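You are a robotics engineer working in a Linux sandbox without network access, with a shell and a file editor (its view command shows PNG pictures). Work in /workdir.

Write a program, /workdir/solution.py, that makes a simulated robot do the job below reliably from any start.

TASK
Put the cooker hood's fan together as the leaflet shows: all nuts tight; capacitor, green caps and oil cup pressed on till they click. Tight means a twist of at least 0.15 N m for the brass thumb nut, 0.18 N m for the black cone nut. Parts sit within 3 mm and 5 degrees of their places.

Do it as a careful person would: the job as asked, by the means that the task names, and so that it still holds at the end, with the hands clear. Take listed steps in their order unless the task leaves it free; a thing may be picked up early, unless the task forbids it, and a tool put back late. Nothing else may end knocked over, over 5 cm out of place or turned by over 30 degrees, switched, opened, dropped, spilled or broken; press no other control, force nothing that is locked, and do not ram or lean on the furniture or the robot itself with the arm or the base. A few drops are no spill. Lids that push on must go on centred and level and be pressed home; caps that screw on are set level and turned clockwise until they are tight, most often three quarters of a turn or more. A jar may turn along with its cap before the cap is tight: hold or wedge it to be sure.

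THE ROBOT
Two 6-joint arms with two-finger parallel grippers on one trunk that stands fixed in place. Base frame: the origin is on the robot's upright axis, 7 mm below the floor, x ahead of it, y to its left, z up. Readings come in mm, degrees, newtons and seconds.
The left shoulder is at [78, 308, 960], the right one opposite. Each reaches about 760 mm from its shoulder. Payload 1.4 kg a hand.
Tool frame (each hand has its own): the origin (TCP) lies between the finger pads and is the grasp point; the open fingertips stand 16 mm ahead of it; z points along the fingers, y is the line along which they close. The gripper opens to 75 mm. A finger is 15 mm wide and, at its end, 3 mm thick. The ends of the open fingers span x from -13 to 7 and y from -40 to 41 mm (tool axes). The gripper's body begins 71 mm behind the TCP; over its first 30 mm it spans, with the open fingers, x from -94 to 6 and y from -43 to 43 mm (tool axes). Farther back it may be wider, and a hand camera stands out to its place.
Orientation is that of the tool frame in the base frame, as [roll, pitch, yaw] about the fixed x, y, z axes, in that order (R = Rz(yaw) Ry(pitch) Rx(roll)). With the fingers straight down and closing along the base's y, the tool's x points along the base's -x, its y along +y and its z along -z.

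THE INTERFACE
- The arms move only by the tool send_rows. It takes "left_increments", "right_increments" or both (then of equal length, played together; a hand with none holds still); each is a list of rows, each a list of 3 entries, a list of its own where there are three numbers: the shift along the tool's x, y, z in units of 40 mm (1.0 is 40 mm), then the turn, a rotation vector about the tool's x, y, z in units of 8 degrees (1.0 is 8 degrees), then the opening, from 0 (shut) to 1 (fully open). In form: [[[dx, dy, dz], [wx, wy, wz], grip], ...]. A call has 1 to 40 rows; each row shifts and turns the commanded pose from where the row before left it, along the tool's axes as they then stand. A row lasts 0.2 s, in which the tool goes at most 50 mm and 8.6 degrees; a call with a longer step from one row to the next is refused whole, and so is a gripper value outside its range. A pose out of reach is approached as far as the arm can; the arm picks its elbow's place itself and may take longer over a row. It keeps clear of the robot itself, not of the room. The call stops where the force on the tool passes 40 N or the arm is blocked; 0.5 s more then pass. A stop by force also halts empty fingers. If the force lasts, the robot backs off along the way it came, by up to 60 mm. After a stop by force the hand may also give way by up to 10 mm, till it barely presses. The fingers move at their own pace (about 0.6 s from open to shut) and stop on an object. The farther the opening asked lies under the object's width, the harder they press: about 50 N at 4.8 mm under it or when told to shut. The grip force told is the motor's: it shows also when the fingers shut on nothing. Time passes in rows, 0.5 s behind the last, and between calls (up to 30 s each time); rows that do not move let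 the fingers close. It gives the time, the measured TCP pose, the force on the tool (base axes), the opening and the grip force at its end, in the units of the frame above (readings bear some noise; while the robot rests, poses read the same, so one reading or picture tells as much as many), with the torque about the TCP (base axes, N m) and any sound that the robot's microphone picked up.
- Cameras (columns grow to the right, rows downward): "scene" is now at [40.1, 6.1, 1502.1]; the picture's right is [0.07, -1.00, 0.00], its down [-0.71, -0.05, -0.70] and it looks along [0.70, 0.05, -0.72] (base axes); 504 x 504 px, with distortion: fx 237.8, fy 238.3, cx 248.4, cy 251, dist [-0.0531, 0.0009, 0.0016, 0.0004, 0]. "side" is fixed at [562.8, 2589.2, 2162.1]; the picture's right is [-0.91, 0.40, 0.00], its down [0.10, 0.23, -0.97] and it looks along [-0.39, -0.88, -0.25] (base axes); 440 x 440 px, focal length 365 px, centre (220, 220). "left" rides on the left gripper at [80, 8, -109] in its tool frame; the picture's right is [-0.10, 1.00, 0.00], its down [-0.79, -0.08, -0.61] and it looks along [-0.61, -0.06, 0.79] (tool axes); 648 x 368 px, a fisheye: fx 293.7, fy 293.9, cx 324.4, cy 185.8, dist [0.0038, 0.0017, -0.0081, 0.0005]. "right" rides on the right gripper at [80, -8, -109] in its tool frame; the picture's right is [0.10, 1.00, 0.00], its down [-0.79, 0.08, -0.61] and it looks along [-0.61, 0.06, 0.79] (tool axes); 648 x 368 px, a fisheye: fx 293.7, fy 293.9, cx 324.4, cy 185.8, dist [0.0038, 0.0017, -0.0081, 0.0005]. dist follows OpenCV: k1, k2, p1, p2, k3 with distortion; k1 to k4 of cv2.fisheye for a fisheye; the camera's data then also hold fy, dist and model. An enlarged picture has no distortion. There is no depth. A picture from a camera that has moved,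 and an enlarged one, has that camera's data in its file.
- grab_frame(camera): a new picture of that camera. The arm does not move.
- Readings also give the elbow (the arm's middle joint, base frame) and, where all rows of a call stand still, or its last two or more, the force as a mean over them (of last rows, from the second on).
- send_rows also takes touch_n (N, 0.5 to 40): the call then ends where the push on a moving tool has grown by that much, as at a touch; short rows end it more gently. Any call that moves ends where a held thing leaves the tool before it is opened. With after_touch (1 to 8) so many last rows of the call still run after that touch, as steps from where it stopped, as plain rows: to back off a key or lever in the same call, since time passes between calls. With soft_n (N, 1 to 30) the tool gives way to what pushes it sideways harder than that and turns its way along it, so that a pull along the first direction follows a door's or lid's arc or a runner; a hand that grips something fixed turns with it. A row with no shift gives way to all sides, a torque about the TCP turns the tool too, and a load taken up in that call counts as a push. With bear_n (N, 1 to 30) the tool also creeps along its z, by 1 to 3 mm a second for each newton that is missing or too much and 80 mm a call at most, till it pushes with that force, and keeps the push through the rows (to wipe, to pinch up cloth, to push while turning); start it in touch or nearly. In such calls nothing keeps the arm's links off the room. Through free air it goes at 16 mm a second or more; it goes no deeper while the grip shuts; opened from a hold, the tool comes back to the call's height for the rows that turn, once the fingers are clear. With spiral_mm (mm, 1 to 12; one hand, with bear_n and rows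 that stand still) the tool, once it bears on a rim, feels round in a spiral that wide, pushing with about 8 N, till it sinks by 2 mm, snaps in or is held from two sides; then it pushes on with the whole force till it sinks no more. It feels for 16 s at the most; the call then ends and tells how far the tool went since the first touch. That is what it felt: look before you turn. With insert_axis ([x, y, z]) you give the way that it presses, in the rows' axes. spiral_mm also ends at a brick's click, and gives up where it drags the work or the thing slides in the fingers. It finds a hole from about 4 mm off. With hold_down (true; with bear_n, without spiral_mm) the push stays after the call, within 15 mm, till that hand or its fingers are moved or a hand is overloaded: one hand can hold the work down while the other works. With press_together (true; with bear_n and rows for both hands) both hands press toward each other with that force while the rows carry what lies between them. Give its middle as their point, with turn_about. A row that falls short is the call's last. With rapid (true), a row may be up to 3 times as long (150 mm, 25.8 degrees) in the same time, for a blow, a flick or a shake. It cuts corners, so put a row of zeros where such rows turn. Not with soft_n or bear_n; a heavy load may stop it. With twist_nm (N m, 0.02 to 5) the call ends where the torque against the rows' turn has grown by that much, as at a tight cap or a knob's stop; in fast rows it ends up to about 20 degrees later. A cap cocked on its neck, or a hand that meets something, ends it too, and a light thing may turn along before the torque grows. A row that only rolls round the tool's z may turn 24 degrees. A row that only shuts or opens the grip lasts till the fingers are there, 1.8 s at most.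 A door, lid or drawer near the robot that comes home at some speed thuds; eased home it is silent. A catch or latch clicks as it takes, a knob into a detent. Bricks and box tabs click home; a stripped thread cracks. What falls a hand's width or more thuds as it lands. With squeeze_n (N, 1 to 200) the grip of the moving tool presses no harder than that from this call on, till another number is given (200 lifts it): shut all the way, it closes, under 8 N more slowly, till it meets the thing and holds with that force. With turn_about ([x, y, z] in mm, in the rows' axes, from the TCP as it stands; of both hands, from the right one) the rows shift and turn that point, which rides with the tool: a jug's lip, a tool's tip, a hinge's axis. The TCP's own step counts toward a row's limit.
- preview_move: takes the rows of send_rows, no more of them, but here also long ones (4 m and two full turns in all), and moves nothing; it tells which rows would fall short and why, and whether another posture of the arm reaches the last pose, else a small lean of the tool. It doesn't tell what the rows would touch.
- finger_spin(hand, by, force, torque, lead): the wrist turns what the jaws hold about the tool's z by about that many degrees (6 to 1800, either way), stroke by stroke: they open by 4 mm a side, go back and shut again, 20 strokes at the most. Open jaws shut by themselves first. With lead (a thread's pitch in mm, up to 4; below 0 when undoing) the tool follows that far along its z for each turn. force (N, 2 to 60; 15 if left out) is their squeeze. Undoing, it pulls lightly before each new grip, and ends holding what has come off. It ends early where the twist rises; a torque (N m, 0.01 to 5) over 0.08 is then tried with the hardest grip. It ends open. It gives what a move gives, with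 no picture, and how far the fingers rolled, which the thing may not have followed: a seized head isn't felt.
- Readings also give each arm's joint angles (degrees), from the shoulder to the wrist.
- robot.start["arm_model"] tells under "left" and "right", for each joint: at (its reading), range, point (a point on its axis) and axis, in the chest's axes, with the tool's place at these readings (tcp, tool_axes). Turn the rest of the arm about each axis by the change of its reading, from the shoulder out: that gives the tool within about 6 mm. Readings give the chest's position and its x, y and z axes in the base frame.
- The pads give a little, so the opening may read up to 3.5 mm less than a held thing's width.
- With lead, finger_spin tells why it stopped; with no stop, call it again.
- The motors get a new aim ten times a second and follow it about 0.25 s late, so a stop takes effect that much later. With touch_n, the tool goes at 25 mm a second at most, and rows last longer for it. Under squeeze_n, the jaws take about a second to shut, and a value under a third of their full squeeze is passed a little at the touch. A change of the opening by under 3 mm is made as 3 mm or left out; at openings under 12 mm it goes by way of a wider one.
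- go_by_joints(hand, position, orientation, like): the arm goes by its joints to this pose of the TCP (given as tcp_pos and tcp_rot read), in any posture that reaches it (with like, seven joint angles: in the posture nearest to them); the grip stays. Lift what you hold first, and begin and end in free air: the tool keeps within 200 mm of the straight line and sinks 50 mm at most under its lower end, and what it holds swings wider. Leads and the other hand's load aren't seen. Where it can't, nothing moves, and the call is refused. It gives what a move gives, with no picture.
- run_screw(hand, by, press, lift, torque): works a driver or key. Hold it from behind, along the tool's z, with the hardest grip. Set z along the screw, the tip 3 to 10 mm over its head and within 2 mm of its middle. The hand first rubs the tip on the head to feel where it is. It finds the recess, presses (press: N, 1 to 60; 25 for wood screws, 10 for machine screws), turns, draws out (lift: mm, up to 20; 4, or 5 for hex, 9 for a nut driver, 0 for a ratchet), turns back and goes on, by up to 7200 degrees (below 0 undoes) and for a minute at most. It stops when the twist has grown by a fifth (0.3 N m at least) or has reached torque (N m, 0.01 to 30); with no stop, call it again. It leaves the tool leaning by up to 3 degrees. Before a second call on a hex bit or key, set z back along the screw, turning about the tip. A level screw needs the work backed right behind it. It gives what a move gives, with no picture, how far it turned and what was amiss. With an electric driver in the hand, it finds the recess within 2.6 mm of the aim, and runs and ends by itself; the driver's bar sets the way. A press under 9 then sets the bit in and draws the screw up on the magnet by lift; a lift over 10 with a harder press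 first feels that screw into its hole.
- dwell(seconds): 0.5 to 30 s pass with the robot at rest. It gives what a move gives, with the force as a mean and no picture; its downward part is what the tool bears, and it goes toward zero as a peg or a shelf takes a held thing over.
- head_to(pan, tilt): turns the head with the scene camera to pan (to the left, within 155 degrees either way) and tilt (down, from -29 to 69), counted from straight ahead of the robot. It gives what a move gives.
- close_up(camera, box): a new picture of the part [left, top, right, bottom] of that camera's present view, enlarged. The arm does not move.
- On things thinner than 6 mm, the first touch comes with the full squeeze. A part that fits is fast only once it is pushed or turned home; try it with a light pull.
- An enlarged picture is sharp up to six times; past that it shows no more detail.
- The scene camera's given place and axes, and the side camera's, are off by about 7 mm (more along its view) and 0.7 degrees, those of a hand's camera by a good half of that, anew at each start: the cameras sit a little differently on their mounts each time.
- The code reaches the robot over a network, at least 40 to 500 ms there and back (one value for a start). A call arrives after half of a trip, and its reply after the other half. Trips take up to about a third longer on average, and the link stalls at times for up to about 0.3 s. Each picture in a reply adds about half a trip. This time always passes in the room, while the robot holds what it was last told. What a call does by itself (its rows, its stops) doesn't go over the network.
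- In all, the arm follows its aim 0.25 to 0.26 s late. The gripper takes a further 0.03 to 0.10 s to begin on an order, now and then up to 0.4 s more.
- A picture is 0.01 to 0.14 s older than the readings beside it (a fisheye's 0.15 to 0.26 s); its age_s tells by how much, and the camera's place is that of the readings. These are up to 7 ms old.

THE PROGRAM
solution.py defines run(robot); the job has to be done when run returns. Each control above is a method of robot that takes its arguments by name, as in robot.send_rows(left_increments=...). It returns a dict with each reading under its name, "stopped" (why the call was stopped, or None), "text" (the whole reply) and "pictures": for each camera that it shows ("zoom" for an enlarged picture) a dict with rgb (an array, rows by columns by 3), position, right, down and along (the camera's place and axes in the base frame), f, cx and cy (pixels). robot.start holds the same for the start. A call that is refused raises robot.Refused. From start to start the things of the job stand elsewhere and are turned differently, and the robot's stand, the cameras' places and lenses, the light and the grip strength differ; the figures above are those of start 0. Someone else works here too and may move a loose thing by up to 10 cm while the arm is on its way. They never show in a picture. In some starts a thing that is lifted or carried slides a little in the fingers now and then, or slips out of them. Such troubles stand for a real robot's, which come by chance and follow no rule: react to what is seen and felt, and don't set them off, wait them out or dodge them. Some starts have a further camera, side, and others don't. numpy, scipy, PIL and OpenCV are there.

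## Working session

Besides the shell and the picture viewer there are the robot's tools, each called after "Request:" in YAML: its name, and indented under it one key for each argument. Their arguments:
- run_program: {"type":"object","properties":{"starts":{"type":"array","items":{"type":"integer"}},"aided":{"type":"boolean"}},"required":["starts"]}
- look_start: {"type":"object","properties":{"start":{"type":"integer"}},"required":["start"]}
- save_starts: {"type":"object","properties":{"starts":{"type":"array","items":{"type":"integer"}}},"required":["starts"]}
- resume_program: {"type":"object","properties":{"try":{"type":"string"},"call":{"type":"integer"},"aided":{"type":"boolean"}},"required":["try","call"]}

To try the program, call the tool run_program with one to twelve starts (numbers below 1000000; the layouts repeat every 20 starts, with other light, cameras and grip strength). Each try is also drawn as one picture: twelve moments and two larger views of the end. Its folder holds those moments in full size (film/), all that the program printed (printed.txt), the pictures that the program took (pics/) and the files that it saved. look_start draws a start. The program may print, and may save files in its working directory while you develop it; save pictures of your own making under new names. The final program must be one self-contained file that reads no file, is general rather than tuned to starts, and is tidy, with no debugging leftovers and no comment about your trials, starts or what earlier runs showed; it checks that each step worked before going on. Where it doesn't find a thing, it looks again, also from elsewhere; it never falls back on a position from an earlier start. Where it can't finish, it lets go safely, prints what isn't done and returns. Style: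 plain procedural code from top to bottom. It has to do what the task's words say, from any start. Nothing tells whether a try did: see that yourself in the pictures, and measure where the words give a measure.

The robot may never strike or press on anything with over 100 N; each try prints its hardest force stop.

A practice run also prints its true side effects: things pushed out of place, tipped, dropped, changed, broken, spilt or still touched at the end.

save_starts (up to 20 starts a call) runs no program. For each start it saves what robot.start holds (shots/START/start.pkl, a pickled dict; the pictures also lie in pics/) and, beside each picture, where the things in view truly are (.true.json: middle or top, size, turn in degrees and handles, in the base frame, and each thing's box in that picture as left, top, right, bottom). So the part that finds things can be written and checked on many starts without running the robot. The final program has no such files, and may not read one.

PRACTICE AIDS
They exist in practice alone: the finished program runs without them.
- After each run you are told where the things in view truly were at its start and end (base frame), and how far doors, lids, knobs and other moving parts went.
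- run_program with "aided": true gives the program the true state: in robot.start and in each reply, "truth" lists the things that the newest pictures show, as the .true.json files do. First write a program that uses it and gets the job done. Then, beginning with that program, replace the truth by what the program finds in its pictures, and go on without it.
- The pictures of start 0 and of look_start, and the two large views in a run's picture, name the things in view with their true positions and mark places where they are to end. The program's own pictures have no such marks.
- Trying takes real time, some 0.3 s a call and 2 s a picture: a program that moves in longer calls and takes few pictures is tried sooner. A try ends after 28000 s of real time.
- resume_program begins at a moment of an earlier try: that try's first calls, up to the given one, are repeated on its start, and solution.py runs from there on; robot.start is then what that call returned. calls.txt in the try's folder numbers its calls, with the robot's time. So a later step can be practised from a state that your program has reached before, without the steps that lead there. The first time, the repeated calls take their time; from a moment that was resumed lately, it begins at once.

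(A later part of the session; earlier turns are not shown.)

```bash
cd /workdir && cat src/m3_arm.py src/m4_paths.py
```

```text
# -------------------------------------------------------------- arm control

STIFFNESS = np.array([80.0, 80, 80, 10, 10, 10])      # N m for each radian
REST_BIAS = np.array([0, -0.2, -0.3, 0, 0, 0])
PAD = np.array([0.0, 0.0, 10.0])       # the middle of the finger pads, in the tool's frame
GEAR_GIVE = np.array([0.17, 0.04, 0, 0.03, 0.14, 0.11])


def take_readings(reply):
    WORLD['clock'] = reply['clock']  #DEV
    DEV['calls'] = DEV.get('calls', -1) + 1  #DEV
    for hand, arm in ARM.items():
        q = np.delete(np.array(reply[hand + '_joint angles']), 2)
        lever = jacobian(hand, q, (0, 0, 0))[:3]
        miss = reply[hand + '_tcp_pos'] - forward(hand, q)[:3, 3]
        store_joints(hand, q + np.linalg.solve(lever.T @ lever + 3 * np.eye(6), lever.T @ miss))
        arm['read'] = reply[hand + '_tcp_pos'], reply[hand + '_tcp_rot']
        arm['width'] = reply[hand + '_width']
        arm['force'] = np.array(reply[hand + '_contact_force'])
        arm['torque'] = np.array(reply[hand + '_wrist_torque'])


def drag(hand, q):
    """By how much each joint trails its command while it slides."""
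    return np.array([0.42, 0.4 + 1.2 * abs(weight_on(q)[1]), 1.15, 1.3, 1.0, 0.9]) + 0.2 * np.abs(load_sag(hand, q))


def store_joints(hand, q):
    """Keeps the joint angles, less what the gears give under the present command."""
    arm = ARM[hand]
    strain = arm.setdefault('aim', q) - q - REST_BIAS
    arm['q'] = q - GEAR_GIVE * np.clip(strain / drag(hand, q), -1, 1)


def reset_command(hand):
    """Sets the command anew to the pose that was last read, so that it is known again."""
    arm = ARM[hand]
    position, (roll, pitch, yaw) = arm['read']
    arm['command'] = pose(rot_z(yaw) @ rot_y(pitch) @ rot_x(roll), position)
    aim = inverse(hand, arm['command'])
    arm['aim'] = arm['q'] if aim is None else aim
    with contextlib.suppress(WORLD['robot'].Refused):
        take_readings(WORLD['robot'].go_by_joints(hand=hand, position=list(position), orientation=[roll, pitch, yaw]))
        return  #DEV
    note('REFUSED go_by_joints')  #DEV


def row_to(hand, aim):
    """The row that takes the command to these joint angles, in steps that the robot resolves."""
    arm, shift, turn = ARM[hand], np.zeros(3), np.zeros(3)
    if not np.array_equal(aim, arm['aim']):
        step = np.linalg.inv(arm['command']) @ forward(hand, aim)
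        shift, turn = step[:3, 3].round(1), vector_of(step[:3, :3]).round(2)
    arm['aim'], arm['command'] = aim, arm['command'] @ pose(rotation_of(turn), shift)
    return [(shift / 40).tolist(), (turn / 8).tolist(), float(arm['opening']) / 75]


def send(hand, aims, **options):
    """Plays joint commands as rows, and tells whether they all ran."""
    arm, rows = ARM[hand], []
    for aim in aims:
        step = difference(forward(hand, aim), forward(hand, arm['aim']))
        pieces = 1 + int(max(length(step[:3]) / 46, length(step[3:]) / 8.3))
        rows += [row_to(hand, between) for between in np.linspace(arm['aim'], aim, pieces + 1)[1:]]
    for first in range(0, len(rows), 40):
        reply = WORLD['robot'].send_rows(**{hand + '_increments': rows[first:first + 40]}, **options)
        take_readings(reply)
        WORLD['clicked'] |= 'click' in reply['text'] or 'snap' in reply['text']
        WORLD['stop'] = reply['stopped'] or ''
        odd = [l for l in reply['text'].split('\n') if not l.startswith(('left_', 'right_', 'chest', 'head', 'clock', 'right joints', 'left joints'))]  #DEV
        if odd: note('REPLY', hand, odd)  #DEV
        if reply['stopped'] or 'out of reach' in reply['text']:
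            reset_command(hand)
            return False
    return True


def lean(hand, q, force, point=None):
    """The extra command with which a point of the tool, by default its load's foot, pushes with this force."""
    if point is None:
        point = ARM[hand]['hold'][:3, 3] if ARM[hand]['part'] else PAD
    return jacobian(hand, q, point)[:3].T @ force * math.degrees(1) ** 2 / 1000 / STIFFNESS


def sag_per_newton(hand, q):
    return lean(hand, q, UP, apply(ARM[hand]['hold'], SHAPES[ARM[hand]['part']['kind']]['centre']))


def load_sag(hand, q):
    part = ARM[hand]['part']
    return part['weight'] * sag_per_newton(hand, q) if part and 'weight' in part else 0


def at_rest(hand, q):
    """The command that holds the joints, and the load, at q without pulling them either way."""
    return q + REST_BIAS + load_sag(hand, q)


def leading_aims(hand, path):
    """Commands that run ahead of a joint path by just what friction takes."""
    q = ARM[hand]['q']
    way = np.clip((ARM[hand]['aim'] - at_rest(hand, q)) / drag(hand, q), -1, 1)
    aims = []
    for last, q in zip([q] + list(path), path):
        way = np.clip(way + (q - last) / 0.3, -1, 1)
        aims.append(at_rest(hand, q) + way * drag(hand, q))
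    return aims


def follow(hand, path):
    aims = leading_aims(hand, path)
    done = send(hand, aims + [aims[-1], at_rest(hand, path[-1])])  #DEV
    if ARM[hand]['part'] and 'weight' in ARM[hand]['part']: note('residual', path[-1] - ARM[hand]['q'], sag_per_newton(hand, path[-1]))  #DEV
    return done  #DEV
    return send(hand, aims + [aims[-1], at_rest(hand, path[-1])])


def paced(hand, corners, speed, turn=7.8):
    """Rows along joint-space corners, of at most speed mm and turn degrees each, easing in and out."""
    dense = [corners[0]] + [q for a, b in zip(corners, corners[1:]) for q in np.linspace(a, b, 9)[1:]]
    frames = [forward(hand, q) for q in dense]
    steps = [difference(b, a) for a, b in zip(frames, frames[1:])]
    times = np.cumsum([0] + [max(length(s[:3]) / speed, length(s[3:]) / turn, 1e-6) for s in steps])
    count = math.ceil(times[-1] + 2)
    rates = np.minimum(np.minimum(np.arange(1, count + 1) / 2, np.arange(count, 0, -1) / 3.3 - 0.12), 1)
    moments = np.cumsum(rates) / rates.sum() * times[-1]
    return list(np.array([np.interp(moments, times, column) for column in np.array(dense).T]).T)


def straight(hand, start, goal):
    """Joint angles along a straight line, as far as the arm reaches."""
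    step = difference(goal, start)
    count = 1 + int(max(length(step[:3]) / 12, length(step[3:]) / 5))
    frames = [pose(rotation_of(step[3:] * t) @ start[:3, :3], start[:3, 3] + step[:3] * t)
              for t in np.linspace(0, 1, count + 1)[1:]]
    return list(itertools.takewhile(lambda q: q is not None, (joints_for(hand, f, -2.5) for f in frames)))


def glide(hand, goal, speed=12):
    """Moves the tool along a straight line."""
    corners = straight(hand, tool_now(hand), goal)
    return bool(corners) and follow(hand, paced(hand, [ARM[hand]['q']] + corners, speed))


def bear_along(hand, goal, force, speed):
    """Moves the tool along a straight line while it pushes with a force."""
    path = paced(hand, [ARM[hand]['q']] + straight(hand, tool_now(hand), goal), speed)
    return send(hand, [aim + lean(hand, q, force) for q, aim in zip(path, leading_aims(hand, path))])


def push(hand, *forces):
    """Lets the held part, or the fingertips, push with these forces in turn."""
    arm = ARM[hand]
    aims = [arm['aim']]
    for force in forces:
        strain = lean(hand, arm['q'], force)
        sliding = np.clip(strain, -1, 1) * (1 if force[2] < -1 else np.array([0, 0, 0, 1, 1, 1]))
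        aim = at_rest(hand, arm['q']) + strain + sliding * drag(hand, arm['q'])
        aims += list(np.linspace(aims[-1], aim, 4)[1:]) + [aim]
    return send(hand, aims[1:])


def nudge(hand, step):
    """Shifts sticking joints by fractions of a degree, with one short kick. Slew and elbow keep their command."""
    arm = ARM[hand]
    before = arm['q']
    anchor = np.clip(arm['aim'] - at_rest(hand, before), -1, 1) * (1, 0, 1, 0, 0, 0)
    if np.abs(step).max() > 1:
        aims = leading_aims(hand, [before + step * t for t in (0.5, 0.85, 1, 1)])
        send(hand, [np.where(step, aim, at_rest(hand, before) + anchor) for aim in aims + [at_rest(hand, before + step)]])
        return
    way = np.sign(step) * (np.abs(step) > 0.04)
    which = (way > 0).astype(int), np.arange(6)
    kick = way * (drag(hand, before) + arm['stiction'][which] + 2.1 * np.abs(step))
    send(hand, [at_rest(hand, before) + anchor + kick, at_rest(hand, before + step) + anchor])
    short = way * (before + step - arm['q'])
    note('nudge', step, arm['q'] - before)  #DEV
    arm['stiction'][which] = np.clip(arm['stiction'][which] + np.clip(0.8 * short, -0.25, 0.25), -0.8, 2)


def correction(hand, error, point, yaw_lever=0.0):
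    """The step of the shoulder and the wrist joints that removes a small error."""
    weights = np.array([1, 1, 1, 0, 0, math.radians(yaw_lever)])
    joints = [1, 3, 4, 5] if yaw_lever else [1, 3, 4]
    lever = jacobian(hand, ARM[hand]['q'], point)[:, joints] * weights[:, None]
    step = np.zeros(6)
    step[joints] = np.linalg.solve(lever.T @ lever + 0.02 * np.eye(len(joints)), lever.T @ (weights * error))
    return step


def is_near(hand, goal, within):
    return length((goal - tool_now(hand))[:3, 3]) < within


def trim(hand, goal, within=1.2, tries=4):
    """Brings the TCP the last millimetres to its goal."""
    for _ in range(tries):
        if is_near(hand, goal, within):
            break
        nudge(hand, np.clip(correction(hand, difference(goal, tool_now(hand)), (0, 0, 0)), -2, 2))


def set_jaws(hand, opening, squeeze=200):
    ARM[hand]['opening'] = min(75, opening)
    send(hand, [ARM[hand]['aim']] * (2 if squeeze == 200 else 4), squeeze_n=squeeze)


def relax(hand):
    send(hand, [at_rest(hand, ARM[hand]['q'])])
# ------------------------------------------------------------ keeping clear

# The gripper's body, its motor and wrist, the camera's stalk and the camera.
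HAND_BOXES = np.array([[(-96, -45, -103), (8, 45, -66)], [(-79, -35, -215), (-9, 35, -101)],
                       [(-12, -15, -128), (80, 15, -112)],
                       [(78, -23, -139), (98, 23, -100)], [(69, -23, -129), (107, 23, -109)]], float)
FINGER_DEPTHS = np.array([0, 3, 8, 14, 27.6, 56, 66, 73, 87])           # back from the tip
FINGER_THICKNESS = np.array([2.3, 3, 3.9, 4.9, 7.3, 19.4, 23.6, 27, 27])
FINGER_BACK = np.array([-6.3, -8.4, -11.8, -16, -25.3, -45, -59, -93, -93])
FINGER_TIP = 16.0
HOME = np.array([-25.0, -15, 100, 75, 90, 0])
BODY_CORNERS = np.vstack([box_corners(box) for box in HAND_BOXES])
FINGER_CORNERS = np.array([(x, y, FINGER_TIP - depth)
                           for depth, thickness, back in zip(FINGER_DEPTHS, FINGER_THICKNESS, FINGER_BACK)
                           for x in (7, 0, back) for y in (0, thickness)])


def finger_corners(width, side):
    return (FINGER_CORNERS + (0, width / 2, 0)) * (1, side, 1)


def gap_to_hand(points, width):
    """Least distance from the hand to points given in the tool's frame."""
    points = points[(np.abs(points - (5, 0, -100)) < (130, 95, 145)).all(axis=1)]
    if not len(points):
        return 25.0
    x, out, depth = points[:, 0], np.abs(points[:, 1]) - width / 2, FINGER_TIP - points[:, 2]
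    fingers = np.max([-depth, x - 7, (np.interp(depth, FINGER_DEPTHS, FINGER_BACK) - x) * 0.82, -out,
                      out - np.interp(depth, FINGER_DEPTHS, FINGER_THICKNESS), depth - 87], axis=0)
    boxes = np.maximum(HAND_BOXES[:, :1] - points, points - HAND_BOXES[:, 1:]).max(axis=2)
    return min(fingers.min(), boxes.min())


def gap_to_robot(points):
    """Least distance to the room that the robot keeps free round its crossbar and its shoulders."""
    x, y, z = points[:, 0], np.abs(points[:, 1]) - 300, points[:, 2]
    crossbar = np.sqrt((x - 30) ** 2 + np.maximum(y, 0) ** 2 + (z - 800) ** 2).min() - 200
    return min(crossbar, np.sqrt((x - 60) ** 2 + y ** 2 + (z - 920) ** 2).min() - 110)


def slabs():
    """The low things that lie on the table, each as its pose and its far top corner."""
    return WORLD['mats'] + [(WORLD['plate']['pose'], PLATE_SLAB)]


def gap_to_ground(points):
    """Least distance to table, mats and plate; from above, 2 mm closer counts as the same."""
    gap = points[:, 2].min() - WORLD['table'] + 2
    for frame, corner in slabs():
        local = apply(invert(frame), points)
        beside = (np.abs(local[:, :2]) - corner[:2]).max(axis=1)
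        gap = min(gap, np.maximum(beside, local[:, 2] - corner[2] + 2).min())
    return gap


def pose_of(thing):
    """A fitted part rides with the plate."""
    return WORLD['plate']['pose'] @ thing['seat'] if 'seat' in thing else thing['pose']


def middle_of(thing):
    return apply(pose_of(thing), SHAPES[thing['kind']]['centre'])


def reach_to(hand, thing):
    return length((middle_of(thing) - shoulder(hand))[:2])


def things(*but):
    """All known things that no hand holds."""
    left_out = [id(thing) for thing in but] + [id(arm['part']) for arm in ARM.values()]
    return [thing for thing in [WORLD['plate']] + WORLD['parts'] if id(thing) not in left_out]


def obstacles(*but, near=None):
    skins = [apply(pose_of(thing), SHAPES[thing['kind']]['skin']) for thing in things(*but)]
    points = np.vstack(skins + [WORLD['walls']])
    return points if near is None else points[np.linalg.norm(points - near, axis=1) < 230]


def clearance(tool, width, points, load=None):
    """Least distance of the hand, and of its load (shape and hold), from everything."""
    local = apply(invert(tool), points)
    corners = apply(tool, np.vstack([BODY_CORNERS, finger_corners(width, 1), finger_corners(width, -1)]))
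    gap = min(gap_to_hand(local, width), gap_to_ground(corners), gap_to_robot(corners))
    if load:
        shape, hold = load
        x, y, z = apply(invert(hold), local).T
        around = np.max([np.hypot(x, y) - shape['girth'], -z, z - shape['height']], axis=0)
        gap = min(gap, around.min(initial=99), gap_to_ground(apply(tool @ hold, shape['skin'][::5])))
    return gap


def load_of(hand):
    part = ARM[hand]['part']
    return part and (SHAPES[part['kind']], ARM[hand]['hold'])


def stepping_stones(hand, q):
    """Postures above and nearer than q, through which a path may go."""
    tool = tool_at(hand, q)
    outward = rot_z(-SIDE[hand] * q[0])
    stones = [np.r_[q[0], -5, 85, 60, 90, q[5] / 2], np.r_[q[0], HOME[1:]]]
    for rise, back in ((30, 0), (70, 0), (120, 0), (50, 60), (130, 60), (200, 40), (200, 130)):
        for pitch in (0, 8, 16, 28, 45):
            leaning = turned_about(tool, tool[:3, 3], rotation_of(-pitch * outward[:, 1]))
            stone = joints_for(hand, shifted(leaning, rise * UP - back * outward[:, 0]), 2)
            if stone is not None:
                stones.append(stone)
                break
    return stones


def find_path(hand, goal, margin):
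    """The shortest clear way over stepping stones, as joint-space corners, or None."""
    arm = ARM[hand]
    points, load, width = obstacles(), load_of(hand), max(arm['width'], arm['opening'])
    nodes = [arm['q'], goal] + stepping_stones(hand, arm['q']) + stepping_stones(hand, goal)
    frames = [tool_at(hand, q) for q in nodes]
    ends = [(frame[:3, 3], clearance(frame, width, points, load) - 1) for frame in frames[:2]]

    def span(i, j):
        step = difference(frames[i], frames[j])
        return length(step[:3]) + 2 * length(step[3:])

    def is_clear(i, j):
        for q in np.linspace(nodes[i], nodes[j], 2 + int(span(i, j) / 14))[1:]:
            tool = tool_at(hand, q)
            needed = min([margin] + [gap + 0.2 * length(tool[:3, 3] - end) for end, gap in ends])
            if clearance(tool, width, points, load) < needed:
                return False
        return True

    queue, reached = [(0.0, 0.0, [0])], set()
    while queue:
        _, cost, route = heapq.heappop(queue)
        here = route[-1]
        if here in reached or (here and not is_clear(route[-2], here)):
            continue
        if here == 1:
            return [nodes[i] for i in route]
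        reached.add(here)
        for there in set(range(len(nodes))) - reached:
            total = cost + span(here, there) + 20
            heapq.heappush(queue, (total + span(there, 1), total, route + [there]))
    return None


def travel(hand, goal):
    """Takes an arm to these joint angles, clear of all known things and of the other arm; tells whether it got there."""
    if goal is not HOME and np.abs(ARM[OTHER[hand]]['q'] - HOME).max() > 10:
        travel(OTHER[hand], HOME)
    for _ in range(2):
        corners = find_path(hand, goal, 22) or find_path(hand, goal, 8)
        if not corners:
            note('NO PATH', hand, ARM[hand]['q'], goal)  #DEV
            return False
        if follow(hand, paced(hand, corners, 40)) and is_near(hand, tool_at(hand, goal), 20):
            return True
        note('BUMP', hand, difference(tool_at(hand, goal), tool_now(hand)))  #DEV
        dropped = ARM[hand]['part'] and not is_holding(hand)
        WORLD['surprise'] = tool_now(hand)[:3, 3]
        glide(hand, shifted(tool_now(hand), (8, 0, 35)))
        if dropped or goal is not HOME:
            break
    return False


def park():
    for hand in SIDE:
        if np.abs(ARM[hand]['q'] - HOME).max() > 10:
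            travel(hand, HOME)
```

```bash
cd /workdir && cat src/m5_vision.py src/m6_calibrate.py
```

```text
# ------------------------------------------------------------------- seeing

FISHEYE_FOCAL, FISHEYE_CENTRE, FISHEYE_SIZE = 293.8, np.array([324.0, 185.0]), np.array([648, 368])


def camera_now(hand):
    return tool_now(hand) @ camera_mount(hand, ARM[hand]['calibration'])


def take_view(hand, centre, half):
    """An enlarged picture of a square of the hand camera's frame."""
    half = min(max(half, 54), 184)
    centre = np.clip(centre, half, FISHEYE_SIZE - half)
    box = [int(round(edge)) for edge in np.r_[centre - half, centre + half]]
    picture = WORLD['robot'].close_up(camera=hand, box=box)['pictures']['zoom']
    DEV['calls'] += 1  #DEV
    axes = np.array([picture['right'], picture['down'], picture['along']]).T
    q = inverse(hand, pose(axes, picture['position']) @ invert(CAMERA_MOUNT[hand]))
    if q is not None:
        store_joints(hand, q)
    view = {'rgb': picture['rgb'], 'focal': picture['f'], 'centre': np.array([picture['cx'], picture['cy']]) - 0.5,
            'hand': hand, 'q': ARM[hand]['q'], 'camera': camera_now(hand)}
    view['free'] = free_pixels(view, tool_now(hand), ARM[hand]['width'])
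    DEV['n'] += 1; view['n'] = DEV['n']; view['width'] = ARM[hand]['width']; view['tool'] = tool_now(hand)  #DEV
    pickle.dump({k: (v if k != 'rgb' else cv2.imencode('.jpg', v, [1, 96, cv2.IMWRITE_JPEG_SAMPLING_FACTOR, cv2.IMWRITE_JPEG_SAMPLING_FACTOR_444])[1]) for k, v in view.items() if k != 'free'}, open('view%03d.pkl' % DEV['n'], 'wb'))  #DEV
    return view


def photograph(hand, point, radius):
    """An enlarged picture of a ball in space."""
    seen = apply(invert(camera_now(hand)), point)
    centre = FISHEYE_CENTRE + FISHEYE_FOCAL * math.atan2(length(seen[:2]), seen[2]) * unit(seen[:2])
    return take_view(hand, centre, FISHEYE_FOCAL * math.atan(radius / length(seen)))


def project(view, points):
    seen = apply(invert(view['camera']), points)
    return seen[..., :2] / np.maximum(seen[..., 2:], 1) * view['focal'] + view['centre']


def back_project(view, pixel, height):
    ray = view['camera'][:3, :3] @ np.r_[(pixel - view['centre']) / view['focal'], 1]
    return view['camera'][:3, 3] + ray * (height - view['camera'][2, 3]) / min(ray[2], -0.05)


def free_pixels(view, tool, width):
    """Marks what the hand's own fingers and body leave uncovered."""
    free = np.zeros(view['rgb'].shape[:2], np.uint8)
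    free[2:-2, 2:-2] = 1
    border = int(view['focal'] * (0.012 if WORLD['mats'] else 0.04))
    pieces = [finger_corners(width, side)[rows] for side in (1, -1) for rows in (slice(30), slice(24, 42), slice(36, 54))]
    for corners in pieces + [box_corners(HAND_BOXES[0])]:
        hull = cv2.convexHull(project(view, apply(tool, corners)).astype(np.int32))
        cv2.fillConvexPoly(free, hull, 0)
        cv2.polylines(free, [hull], True, 0, 2 * border + 1)
    return free


def is_free(view, pixels):
    cells = np.clip(np.round(pixels).astype(int), 0, np.array(view['free'].shape[::-1]) - 1)
    return view['free'][cells[..., 1], cells[..., 0]] > 0


# Each colour's log red/green, log blue/green and log brightness, and how much each may vary.
COLOURS = {'wood': ((0.26, -0.27, 4.85), (0.05, 0.06, 0.6)), 'yellow': ((0.13, -0.51, 5.03), (0.05, 0.09, 0.5)),
           'orange': ((0.39, -0.38, 4.97), (0.05, 0.06, 0.4)), 'grey': ((0.02, -0.04, 4.95), (0.08, 0.08, 0.7)),
           'black': ((0.0, 0.01, 4.35), (0.08, 0.08, 0.35)), 'white': ((0.04, -0.07, 5.35), (0.07, 0.07, 0.25)),
           'red': ((0.81, -0.12, 4.55), (0.15, 0.1, 0.6)), 'green': ((-0.6, -0.5, 4.65), (0.2, 0.2, 0.6)),
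           'blue': ((-0.35, 0.4, 4.65), (0.2, 0.2, 0.6)), 'brass': ((0.26, -0.82, 4.45), (0.08, 0.14, 0.4)),
           'brown': ((0.44, -0.58, 4.6), (0.08, 0.1, 0.3)), 'slate': ((-0.01, 0.0, 4.4), (0.1, 0.15, 0.35))}


def colours(view):
    """The picture at half size in log colours, balanced on the table and the mats."""
    if 'colours' not in view:
        logs = np.log(cv2.resize(view['rgb'], None, fx=0.5, fy=0.5, interpolation=cv2.INTER_AREA) + np.float32(8))
        image = cv2.transform(logs, np.array([[1, -1, 0], [0, -1, 1], [1 / 3] * 3]))
        sample = image[::4, ::4][view['free'][::8, ::8] > 0]
        ground = np.array([COLOURS[name][0] for name in ('wood', 'yellow', 'orange', 'grey')])
        casts = np.array(list(itertools.product(np.arange(-0.09, 0.1, 0.03), repeat=2)))
        misses = np.linalg.norm((sample[::5, None] - ground)[None, ..., :2] - casts[:, None, None], axis=3).min(axis=2)
        cast = casts[(np.minimum(misses, 0.06).mean(axis=1) + 0.1 * np.hypot(*casts.T)).argmin()]
        offsets = sample[:, None] - ground[:3]
        near = offsets[np.linalg.norm(offsets[..., :2] - cast, axis=2) < 0.05]
        view['colours'] = image - np.float32(np.median(near, axis=0) if len(near) > 150 else np.r_[cast, 0])
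        view['cast'] = cast  #DEV
    return view['colours']


def likeness(view, colour):
    """How much each free pixel of the half-size picture is of this colour."""
    middle, sigma = np.float32(COLOURS[colour])
    misses = cv2.transform(np.square((colours(view) - middle) / sigma), np.ones((1, 3)))
    return np.exp(-0.5 * misses) * view['free'][::2, ::2]


def gradients(view):
    if 'gradients' not in view:
        image = 20 * np.sqrt(cv2.GaussianBlur(view['rgb'].astype(np.float32), (0, 0), 0.9) + 10)
        view['gradients'] = [cv2.Sobel(image, -1, 1, 0, scale=0.125), cv2.Sobel(image, -1, 0, 1, scale=0.125)]
    return view['gradients']


def edge_maps(view):
    """Edge strength in each of eight directions, at a quarter of the picture's size."""
    if 'edge_maps' not in view:
        gx, gy = gradients(view)
        xx, yy, xy = [cv2.pyrDown(cv2.transform(product, np.ones((1, 3)))) for product in (gx * gx, gy * gy, gx * gy)]
        view['edge_maps'] = []
        for angle in np.arange(8) * math.pi / 8:
            c, s = math.cos(angle), math.sin(angle)
            power = xx * (c * c) + yy * (s * s) + xy * (2 * c * s)
            strength = power / (power + 8) * np.square(np.square(power / (xx + yy + 1e-6)))
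            coarse = cv2.dilate(strength, np.ones((3, 3), np.uint8))[::2, ::2]
            view['edge_maps'].append(cv2.GaussianBlur(coarse, (0, 0), 0.7))
    return view['edge_maps']


def hidden_by(shape, frame, points, eye):
    """Which points this solid hides from the eye."""
    back = np.linalg.inv(frame)
    points, eye = apply(back, points), apply(back, eye)
    far = np.linalg.norm(eye - points, axis=1, keepdims=True)
    rays = (eye - points) / far
    near = np.linalg.norm(np.cross(shape['centre'] - points, rays), axis=1) < shape['size']
    p, d, far = points[near], rays[near], far[near]
    level = shape['cones'][:, 3] == shape['cones'][:, 5]
    with np.errstate(all='ignore'):
        x, y, r0, z0, r1, _ = shape['cones'][level].T
        t = (z0 - p[:, 2:]) / d[:, 2:]
        r = np.hypot(p[:, :1] + t * d[:, :1] - x, p[:, 1:2] + t * d[:, 1:2] - y)
        hit = ((t > 0.6) & (t < far) & ((r - r0) * (r - r1) < 0)).any(axis=1)
        x, y, r0, z0, r1, z1 = shape['cones'][~level].T
        slope = (r1 - r0) / (z1 - z0)
        x, y, r = p[:, :1] - x, p[:, 1:2] - y, r0 + slope * (p[:, 2:] - z0) - 0.02
        a = d[:, :1] ** 2 + d[:, 1:2] ** 2 - (slope * d[:, 2:]) ** 2
        b = x * d[:, :1] + y * d[:, 1:2] - r * slope * d[:, 2:]
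        root = np.sqrt(b * b - a * (x * x + y * y - r * r))
        for t in ((root - b) / a, (-root - b) / a):
            z = p[:, 2:] + t * d[:, 2:]
            hit |= ((t > 0.6) & (t < far) & ((z - z0) * (z - z1) < 0)).any(axis=1)
        for low, high, turn in shape['blocks']:
            t0, t1 = (low + 0.02 - p @ turn) / (d @ turn), (high - 0.02 - p @ turn) / (d @ turn)
            enter, leave = np.minimum(t0, t1).max(axis=1), np.maximum(t0, t1).min(axis=1)
            hit |= (leave > enter) & (leave > 0.6) & (enter < far[:, 0])
    near[near] = hit
    return near


def edges_of(shape, frame, eye):
    """Points and tangents of a solid's creases and of its silhouette from the eye."""
    eye = apply(np.linalg.inv(frame), eye)
    x, y, radius, z, slope, rise = shape['walls'].T
    cosine = (radius + slope * (eye[2] - z)) / (np.hypot(eye[0] - x, eye[1] - y) + 1e-6)
    points, tangents = [shape['creases']], [shape['tangents']]
    for side in (1, -1):
        angle = np.arctan2(eye[1] - y, eye[0] - x) + side * np.arccos(np.clip(cosine, -1, 1))
        c, s, real = np.cos(angle), np.sin(angle), np.abs(cosine) < 1
        points.append(np.c_[x + radius * c, y + radius * s, z][real])
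        tangents.append(np.c_[slope * c * rise, slope * s * rise, rise][real])
    return apply(frame, np.vstack(points)), np.vstack(tangents) @ frame[:3, :3].T


def outline(view, model, frame, blockers=()):
    """The visible edges of a model (shapes with their poses in it): points, pixels, normals, lengths."""
    eye = view['camera'][:3, 3]
    solids = [(shape, frame @ seat) for shape, seat in model]
    points, tangents = map(np.vstack, zip(*[edges_of(shape, at, eye) for shape, at in solids]))
    shown = np.flatnonzero(is_free(view, project(view, points)))
    for shape, at in list(blockers) + solids[::-1]:
        shown = shown[~hidden_by(shape, at, points[shown], eye)]
    points, pixels = points[shown], project(view, points[shown])
    along = project(view, points + 0.01 * tangents[shown]) - pixels
    lengths = np.linalg.norm(along, axis=1) + 1e-9
    return points, pixels, along[:, ::-1] * (1, -1) / lengths[:, None], 100 * lengths


def edges_across(view, pixels, normals, reach):
    """Offsets and strengths of the picture's edges along each normal."""
    steps = np.arange(-reach - 1, reach + 2)
    where = (pixels[:, None] + steps[:, None] * normals[:, None]).astype(np.float32)
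    gx, gy = [cv2.remap(gradient, where, None, cv2.INTER_LINEAR) for gradient in gradients(view)]
    power = np.square(gx * normals[:, None, :1] + gy * normals[:, None, 1:]).sum(axis=2)
    strength = power / (power + 4) * (power / ((gx * gx + gy * gy).sum(axis=2) + 1e-6)) ** 4
    size = np.sqrt(power)
    a, b, c = size[:, :-2], size[:, 1:-1], size[:, 2:]
    offsets = steps[1:-1] + np.clip(0.5 * (a - c) / np.minimum(a - 2 * b + c, -1e-6), -0.5, 0.5)
    return offsets, np.where((b >= a) & (b > c), strength[:, 1:-1], 0)


def pixel_rates(view, points):
    """How each point's pixel moves with the point."""
    axes = view['camera'][:3, :3].T
    seen = apply(invert(view['camera']), points)[..., None]
    return (axes[:2] - seen[..., :2, :] / seen[..., 2:, :] * axes[2]) * view['focal'] / seen[..., 2:, :]


def align(view, model, frame, doubt, blockers=()):
    """Slides the model's outline over the picture to where it matches best."""
    points, pixels, normals, lengths = outline(view, model, frame, blockers)
    if len(points) < 10:
        return frame, 0.0
    rates = pixel_rates(view, points.mean(axis=0))
    scatter = rates @ doubt[:3, :3] @ rates.T + 4 * np.eye(2)
    reach = min(45, 1 + int(0.6 * math.sqrt(scatter.diagonal().max())))
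    maps = [np.pad(strength, reach + 1) for strength in edge_maps(view)]
    votes = np.zeros((2 * reach + 1, 2 * reach + 1), np.float32)
    bins = np.round(np.arctan2(normals[:, 1], normals[:, 0]) * 8 / math.pi).astype(int) % 8
    for (x, y), direction in zip((np.round(pixels / 4).astype(int) + 1).tolist(), bins.tolist()):
        votes += maps[direction][y:y + 2 * reach + 1, x:x + 2 * reach + 1]
    shifts = 4.0 * (np.indices(votes.shape)[::-1].reshape(2, -1).T - reach)
    scores = votes.ravel() / len(points) - 0.008 * (shifts @ np.linalg.inv(scatter) * shifts).sum(axis=1)
    best = shifts[scores.argmax()]
    return shifted(frame, doubt[:3, :3] @ rates.T @ np.linalg.solve(scatter, best)), scores.max()


def fit(view, model, expected, doubt, blockers=(), start=None, widths=(4, 2.5, 1.5, 1.0)):
    """Fits a model's pose to the picture's edges, given the expected pose and its covariance.

    The result's score is the share of the model's edges that the picture shows.
    """
    frame = align(view, model, expected, doubt, blockers)[0] if start is None else start
    middle = pose(np.eye(3), model[0][0]['centre'])
    trust = np.linalg.inv(doubt)
    for width in widths:
        points, pixels, normals, lengths = outline(view, model, frame, blockers)
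        if len(points) < 10:
            return {'pose': expected, 'doubt': doubt, 'score': 0.0, 'support': 0.0}
        local = apply(invert(frame), points)
        offsets, strengths = edges_across(view, pixels, normals, int(3 * width) + 1)
        lengths = np.minimum(lengths, 15)
        for _ in range(4):
            points, pivot = apply(frame, local), (frame @ middle)[:3, 3]
            misses = offsets - ((project(view, points) - pixels) * normals).sum(axis=1, keepdims=True)
            odds = strengths * np.exp(-0.5 * np.square(misses / width))
            total = odds.sum(axis=1)
            weights = total / (total + 0.25) * lengths / max(15, lengths.sum() / 80) / width
            slopes = np.einsum('ni,nij->nj', normals, pixel_rates(view, points))
            slopes = np.c_[slopes, np.radians(np.cross(points - pivot, slopes))]
            firmness = slopes.T @ (slopes * weights[:, None]) + trust
            pull = slopes.T @ (weights * (odds * misses).sum(axis=1) / (total + 1e-9))
            step = np.linalg.solve(firmness, pull + trust @ difference(expected @ middle, frame @ middle))
            frame = shifted(turned_about(frame, pivot, rotation_of(step[3:])), step[:3])
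    found = (strengths * np.exp(-0.5 * np.square(misses / 1.5))).max(axis=1)
    return {'pose': frame, 'doubt': np.linalg.inv(firmness), 'score': found @ lengths / lengths.sum(),
            'support': (found - 0.25) @ lengths}


def model_of(kind):
    return [(SHAPES[kind], np.eye(4))]


def blockers_for(hand, *but):
    """The solids that may stand between this hand's camera and what it looks at."""
    solids = [(SHAPES[thing['kind']], pose_of(thing)) for thing in things(*but)]
    solids += [(make_shape([], [((2 - x, 2 - y, 0), (x - 2, y - 2, z - 2.5), 0)], 80), frame)
               for frame, (x, y, z) in WORLD['mats']]
    load = load_of(hand)
    return solids + ([(load[0], tool_now(hand) @ load[1])] if load else [])


def viewpoints(hand, point, nearest, farthest, count, askew=10):
    """Random postures from which the hand's camera has a point in its open field."""
    random = WORLD['random']
    back = invert(camera_mount(hand, ARM[hand]['calibration']))
    bearing = heading(point - shoulder(hand))
    found = []
    for _ in range(60 * count):
        gaze = (rot_z(bearing + random.uniform(-60, 60)) @ rot_y(180 - random.uniform(12, 62))
                @ rot_z(90 + random.uniform(-2, 2) * askew))
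        axes = gaze @ rot_x(-random.uniform(4, 20)) @ rot_y(random.uniform(-askew, askew))
        q = joints_for(hand, pose(axes, point - gaze[:, 2] * random.uniform(nearest, farthest)) @ back, 3)
        if q is not None:
            found.append(q)
        if len(found) == count:
            break
    return found
def show(view, label, *items):  #DEV
    image = view['rgb'][..., ::-1].copy()  #DEV
    for model, frame, *rest in items:  #DEV
        for u in outline(view, model, frame, *rest)[1]: cv2.circle(image, tuple(np.round(u * 8).astype(int)), 10, (255, 0, 255), -1, cv2.LINE_AA, 3)  #DEV
    image = image[::-1, ::-1].copy()  #DEV
    for colour, thick in (((0, 0, 0), 6), ((255, 255, 255), 2)): cv2.putText(image, '%d %s' % (view['n'], label), (8, 634), 0, 1.1, colour, thick)  #DEV
    if DEV['save']: cv2.imwrite('v%03d.jpg' % view['n'], image)  #DEV
    return image  #DEV
# -------------------------------------------- finding the plate, calibrating

GRID_STEP = 2.0
GRID = np.stack(np.meshgrid(np.arange(80, 900, GRID_STEP), np.arange(-760, 900, GRID_STEP), indexing='ij'), axis=-1)


def from_above(view, image, height):
    """An image that lies over this view, laid out on the grid at a height."""
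    scale = len(image) / len(view['rgb'])
    lens = np.diag([view['focal'] * scale, view['focal'] * scale, 1])
    lens[:2, 2] = (view['centre'] + 0.5) * scale - 0.5
    plane = np.array([[0, GRID_STEP, GRID[0, 0, 0]], [GRID_STEP, 0, GRID[0, 0, 1]], [0, 0, height], [0, 0, 1]])
    warp = lens @ invert(view['camera'])[:3] @ plane
    rows, columns = GRID.shape[:2]
    ahead = np.arange(rows)[:, None] * warp[2, 1] > -warp[2, 2] - np.arange(columns) * warp[2, 0]
    return ahead * cv2.warpPerspective(image.astype(np.float32), warp, (columns, rows),
                                       flags=cv2.INTER_LINEAR | cv2.WARP_INVERSE_MAP)


def disc(radius):
    return cv2.getStructuringElement(cv2.MORPH_ELLIPSE, (2 * radius + 1, 2 * radius + 1))


def spot_plate(view):
    """Tries the plate's shape on each grey square of the picture."""
    eye = view['camera'][:3, 3]
    height = shoulder(view['hand'])[2] - 210
    grey = (from_above(view, likeness(view, 'grey'), height) > 0.25).astype(np.uint8)
    grey = cv2.morphologyEx(cv2.morphologyEx(grey, cv2.MORPH_CLOSE, disc(3)), cv2.MORPH_OPEN, disc(10))
    model, doubt, guesses = model_of('plate'), spread(15, 15, 15, 5, 5, 5), []
    for contour in cv2.findContours(grey, cv2.RETR_EXTERNAL, cv2.CHAIN_APPROX_SIMPLE)[0]:
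        (column, row), sides, angle = cv2.minAreaRect(contour)
        if not 150 < GRID_STEP * min(sides) <= GRID_STEP * max(sides) < 330:
            continue
        middle = np.r_[GRID[0, 0] + GRID_STEP * np.array([row, column]), height]
        for yaw, skew, scale in itertools.product((0, 90, 180, 270), (-3, 0, 3), (0.9, 0.95, 1, 1.05, 1.1)):
            guess = pose(rot_z(yaw + skew - angle), eye + (middle - eye) * scale - PLATE_SLAB[2] * UP)
            guesses.append(align(view, model, guess, doubt))
    guesses.sort(key=lambda guess: -guess[1])
    fits = [fit(view, model, guess, doubt, start=guess, widths=(10, 7, 5, 4, 3, 2, 1.4, 1)) for guess, _ in guesses[:6]]
    return max(fits, key=lambda found: found['score'], default={'score': 0.0})


def sight_plate(view, sway):
    """Fits the plate freely, from a camera whose roll is unsure by sway degrees."""
    model, expected, camera = model_of('plate'), WORLD['plate']['pose'], view['camera']
    doubt = spread(*[6 * sway] * 3, 4, 4, 4)
    guesses = [align(view, model, shifted(turned_about(expected, camera[:3, 3], rotation_of(camera[:3, 2] * roll)),
                                          camera[:3, 2] * depth), doubt)
               for roll in np.arange(1 - sway, sway, 2) for depth in np.arange(2 - sway, sway, 3) * 4]
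    guesses.sort(key=lambda guess: -guess[1])
    fits = [fit(view, model, guess, spread(20, 20, 20, 5, 5, 5), start=guess, widths=(8, 5, 3.5, 2.5, 1.5, 1)[first:])
            for guess, _ in guesses[:3] for first in (0, 3)]
    return max(fits, key=lambda found: found['score'])


def adjust_calibration(sights):
    """Solves for both arms' errors and the plate's place from all sights of the plate."""
    hands = list(SIDE)
    plate, middle = WORLD['plate']['pose'], pose(np.eye(3), SHAPES['plate']['centre'])
    values = np.r_[np.ravel([ARM[hand]['calibration'] for hand in hands]), plate[:3, 3], heading(plate[:3, 0])]
    guess = np.r_[np.ravel([CALIBRATION_GUESS] * 2), values[48:]]
    trust = np.diag(1 / np.square(np.r_[np.ravel([CALIBRATION_SIGMA] * 2), [500] * 4]))

    def miss(values, hand, q, seen):
        calibration = values[:48].reshape(2, 4, 6)[hands.index(hand)]
        camera = true_tool(hand, calibration, q) @ camera_mount(hand, calibration)
        error = difference(camera @ seen @ middle, pose(rot_z(values[51]), values[48:51]) @ middle)
        return error / (0.4, 0.4, 0.4, 0.09, 0.09, 0.09)

    for turn in range(4):
        firmness, pull = trust.copy(), trust @ (guess - values)
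        for sight in sights:
            error = miss(values, *sight)
            used = np.r_[24 * hands.index(sight[0]) + np.arange(24), 48:52]
            slopes = np.zeros((6, 52))
            slopes[:, used] = np.array([miss(values + step, *sight) - error for step in 0.05 * np.eye(52)[used]]).T * 20
            weight = 1 / (1 + error @ error / 30) if turn > 1 else 1
            firmness += weight * slopes.T @ slopes
            pull -= weight * slopes.T @ error
        values = values + np.linalg.solve(firmness, pull)
    DEV['cal'] = np.array([length(miss(values, *sight)) for sight in sights]), np.sqrt(np.linalg.inv(firmness).diagonal())[[12, 13, 14, 36, 37, 38]]  #DEV
    for hand, calibration in zip(hands, values[:48].reshape(2, 4, 6)):
        ARM[hand]['calibration'] = calibration
    WORLD['plate']['pose'] = pose(rot_z(values[51]), values[48:51])
    WORLD['table'] = values[50]


def swing_to(hand, q):
    """A move high over the table, for when nothing is known of what stands on it."""
    follow(hand, paced(hand, [ARM[hand]['q'], np.array(q, float)], 42))


def first_sight_of_plate():
    for slew, wrist, hand in itertools.product((30, 8, 52, -15), (68, 55, 82), SIDE):
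        swing_to(OTHER[hand], HOME)
        swing_to(hand, [slew, -15, 100, wrist, 90, 0])
        view = take_view(hand, FISHEYE_CENTRE, 184)
        found = spot_plate(view)
        note('spot plate', hand, view['n'], found['score'])  #DEV
        if found['score'] > 0.55:
            show(view, 'first', (model_of('plate'), found['pose']))  #DEV
            WORLD['plate']['pose'] = found['pose']
            return hand, view['q'], invert(view['camera']) @ found['pose']
    raise RuntimeError('the back plate was not found')


def is_lofty(hand, q):
    """Whether the hand stays over the tallest part, short of the leaflet and away from the other hand."""
    corners = apply(tool_at(hand, q), np.vstack([BODY_CORNERS, (0, 0, FINGER_TIP)]))
    return (corners[:, 2].min() > WORLD['table'] + 175 and corners[:, 0].max() < WORLD['plate']['pose'][0, 3] + 60
            and corners[:, 0].min() > 110 and -110 < (SIDE[hand] * corners[:, 1]).min()
            and np.abs(corners[:, 1]).max() < 540)


def calibrate():
    """Looks at the plate from many postures to learn where the hands and cameras really are."""
    sights = [first_sight_of_plate()]
    adjust_calibration(sights)
    for hand in (sights[0][0], OTHER[sights[0][0]]):
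        swing_to(OTHER[hand], HOME)
        visited = []
        for _ in range(18):
            known = sum(sight[0] == hand for sight in sights)
            if known == 11:
                break
            options = viewpoints(hand, apply(WORLD['plate']['pose'], 35 * UP), 290, 520, 120, 28 if known > 1 else 5)
            options.sort(key=lambda q: -min([length((q - old) * (2, 1, 1, 1, 1.3, 0.8)) for old in visited],
                                            default=-abs(q[5]) - abs(q[4] - 90)))
            goal = next((q for q in options if q[2] > 48 and is_lofty(hand, q)
                         and tool_at(hand, (q + ARM[hand]['q']) / 2)[2, 3] > WORLD['table'] + 190), None)
            if goal is None:
                continue
            visited.append(goal)
            swing_to(hand, goal)
            view = photograph(hand, apply(WORLD['plate']['pose'], 45 * UP), 165 if known > 1 else 210)
            found = sight_plate(view, 7 if known == 0 else 5 if known < 4 else 3)
            note('sight', hand, view['n'], found['score'], goal, difference(found['pose'], WORLD['plate']['pose']))  #DEV
            show(view, 'sight %.2f' % found['score'], (model_of('plate'), found['pose']))  #DEV
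            if found['score'] > 0.5:
                sights.append((hand, view['q'], invert(view['camera']) @ found['pose']))
                adjust_calibration(sights)
        if known < 6:
            raise RuntimeError('the %s arm could not be calibrated' % hand)
    DEV['sights'] = sights  #DEV
    note('calibrated', *DEV['cal'], '\n', ARM['left']['calibration'].ravel(), '\n', ARM['right']['calibration'].ravel(), WORLD['plate']['pose'][:3, 3])  #DEV
```

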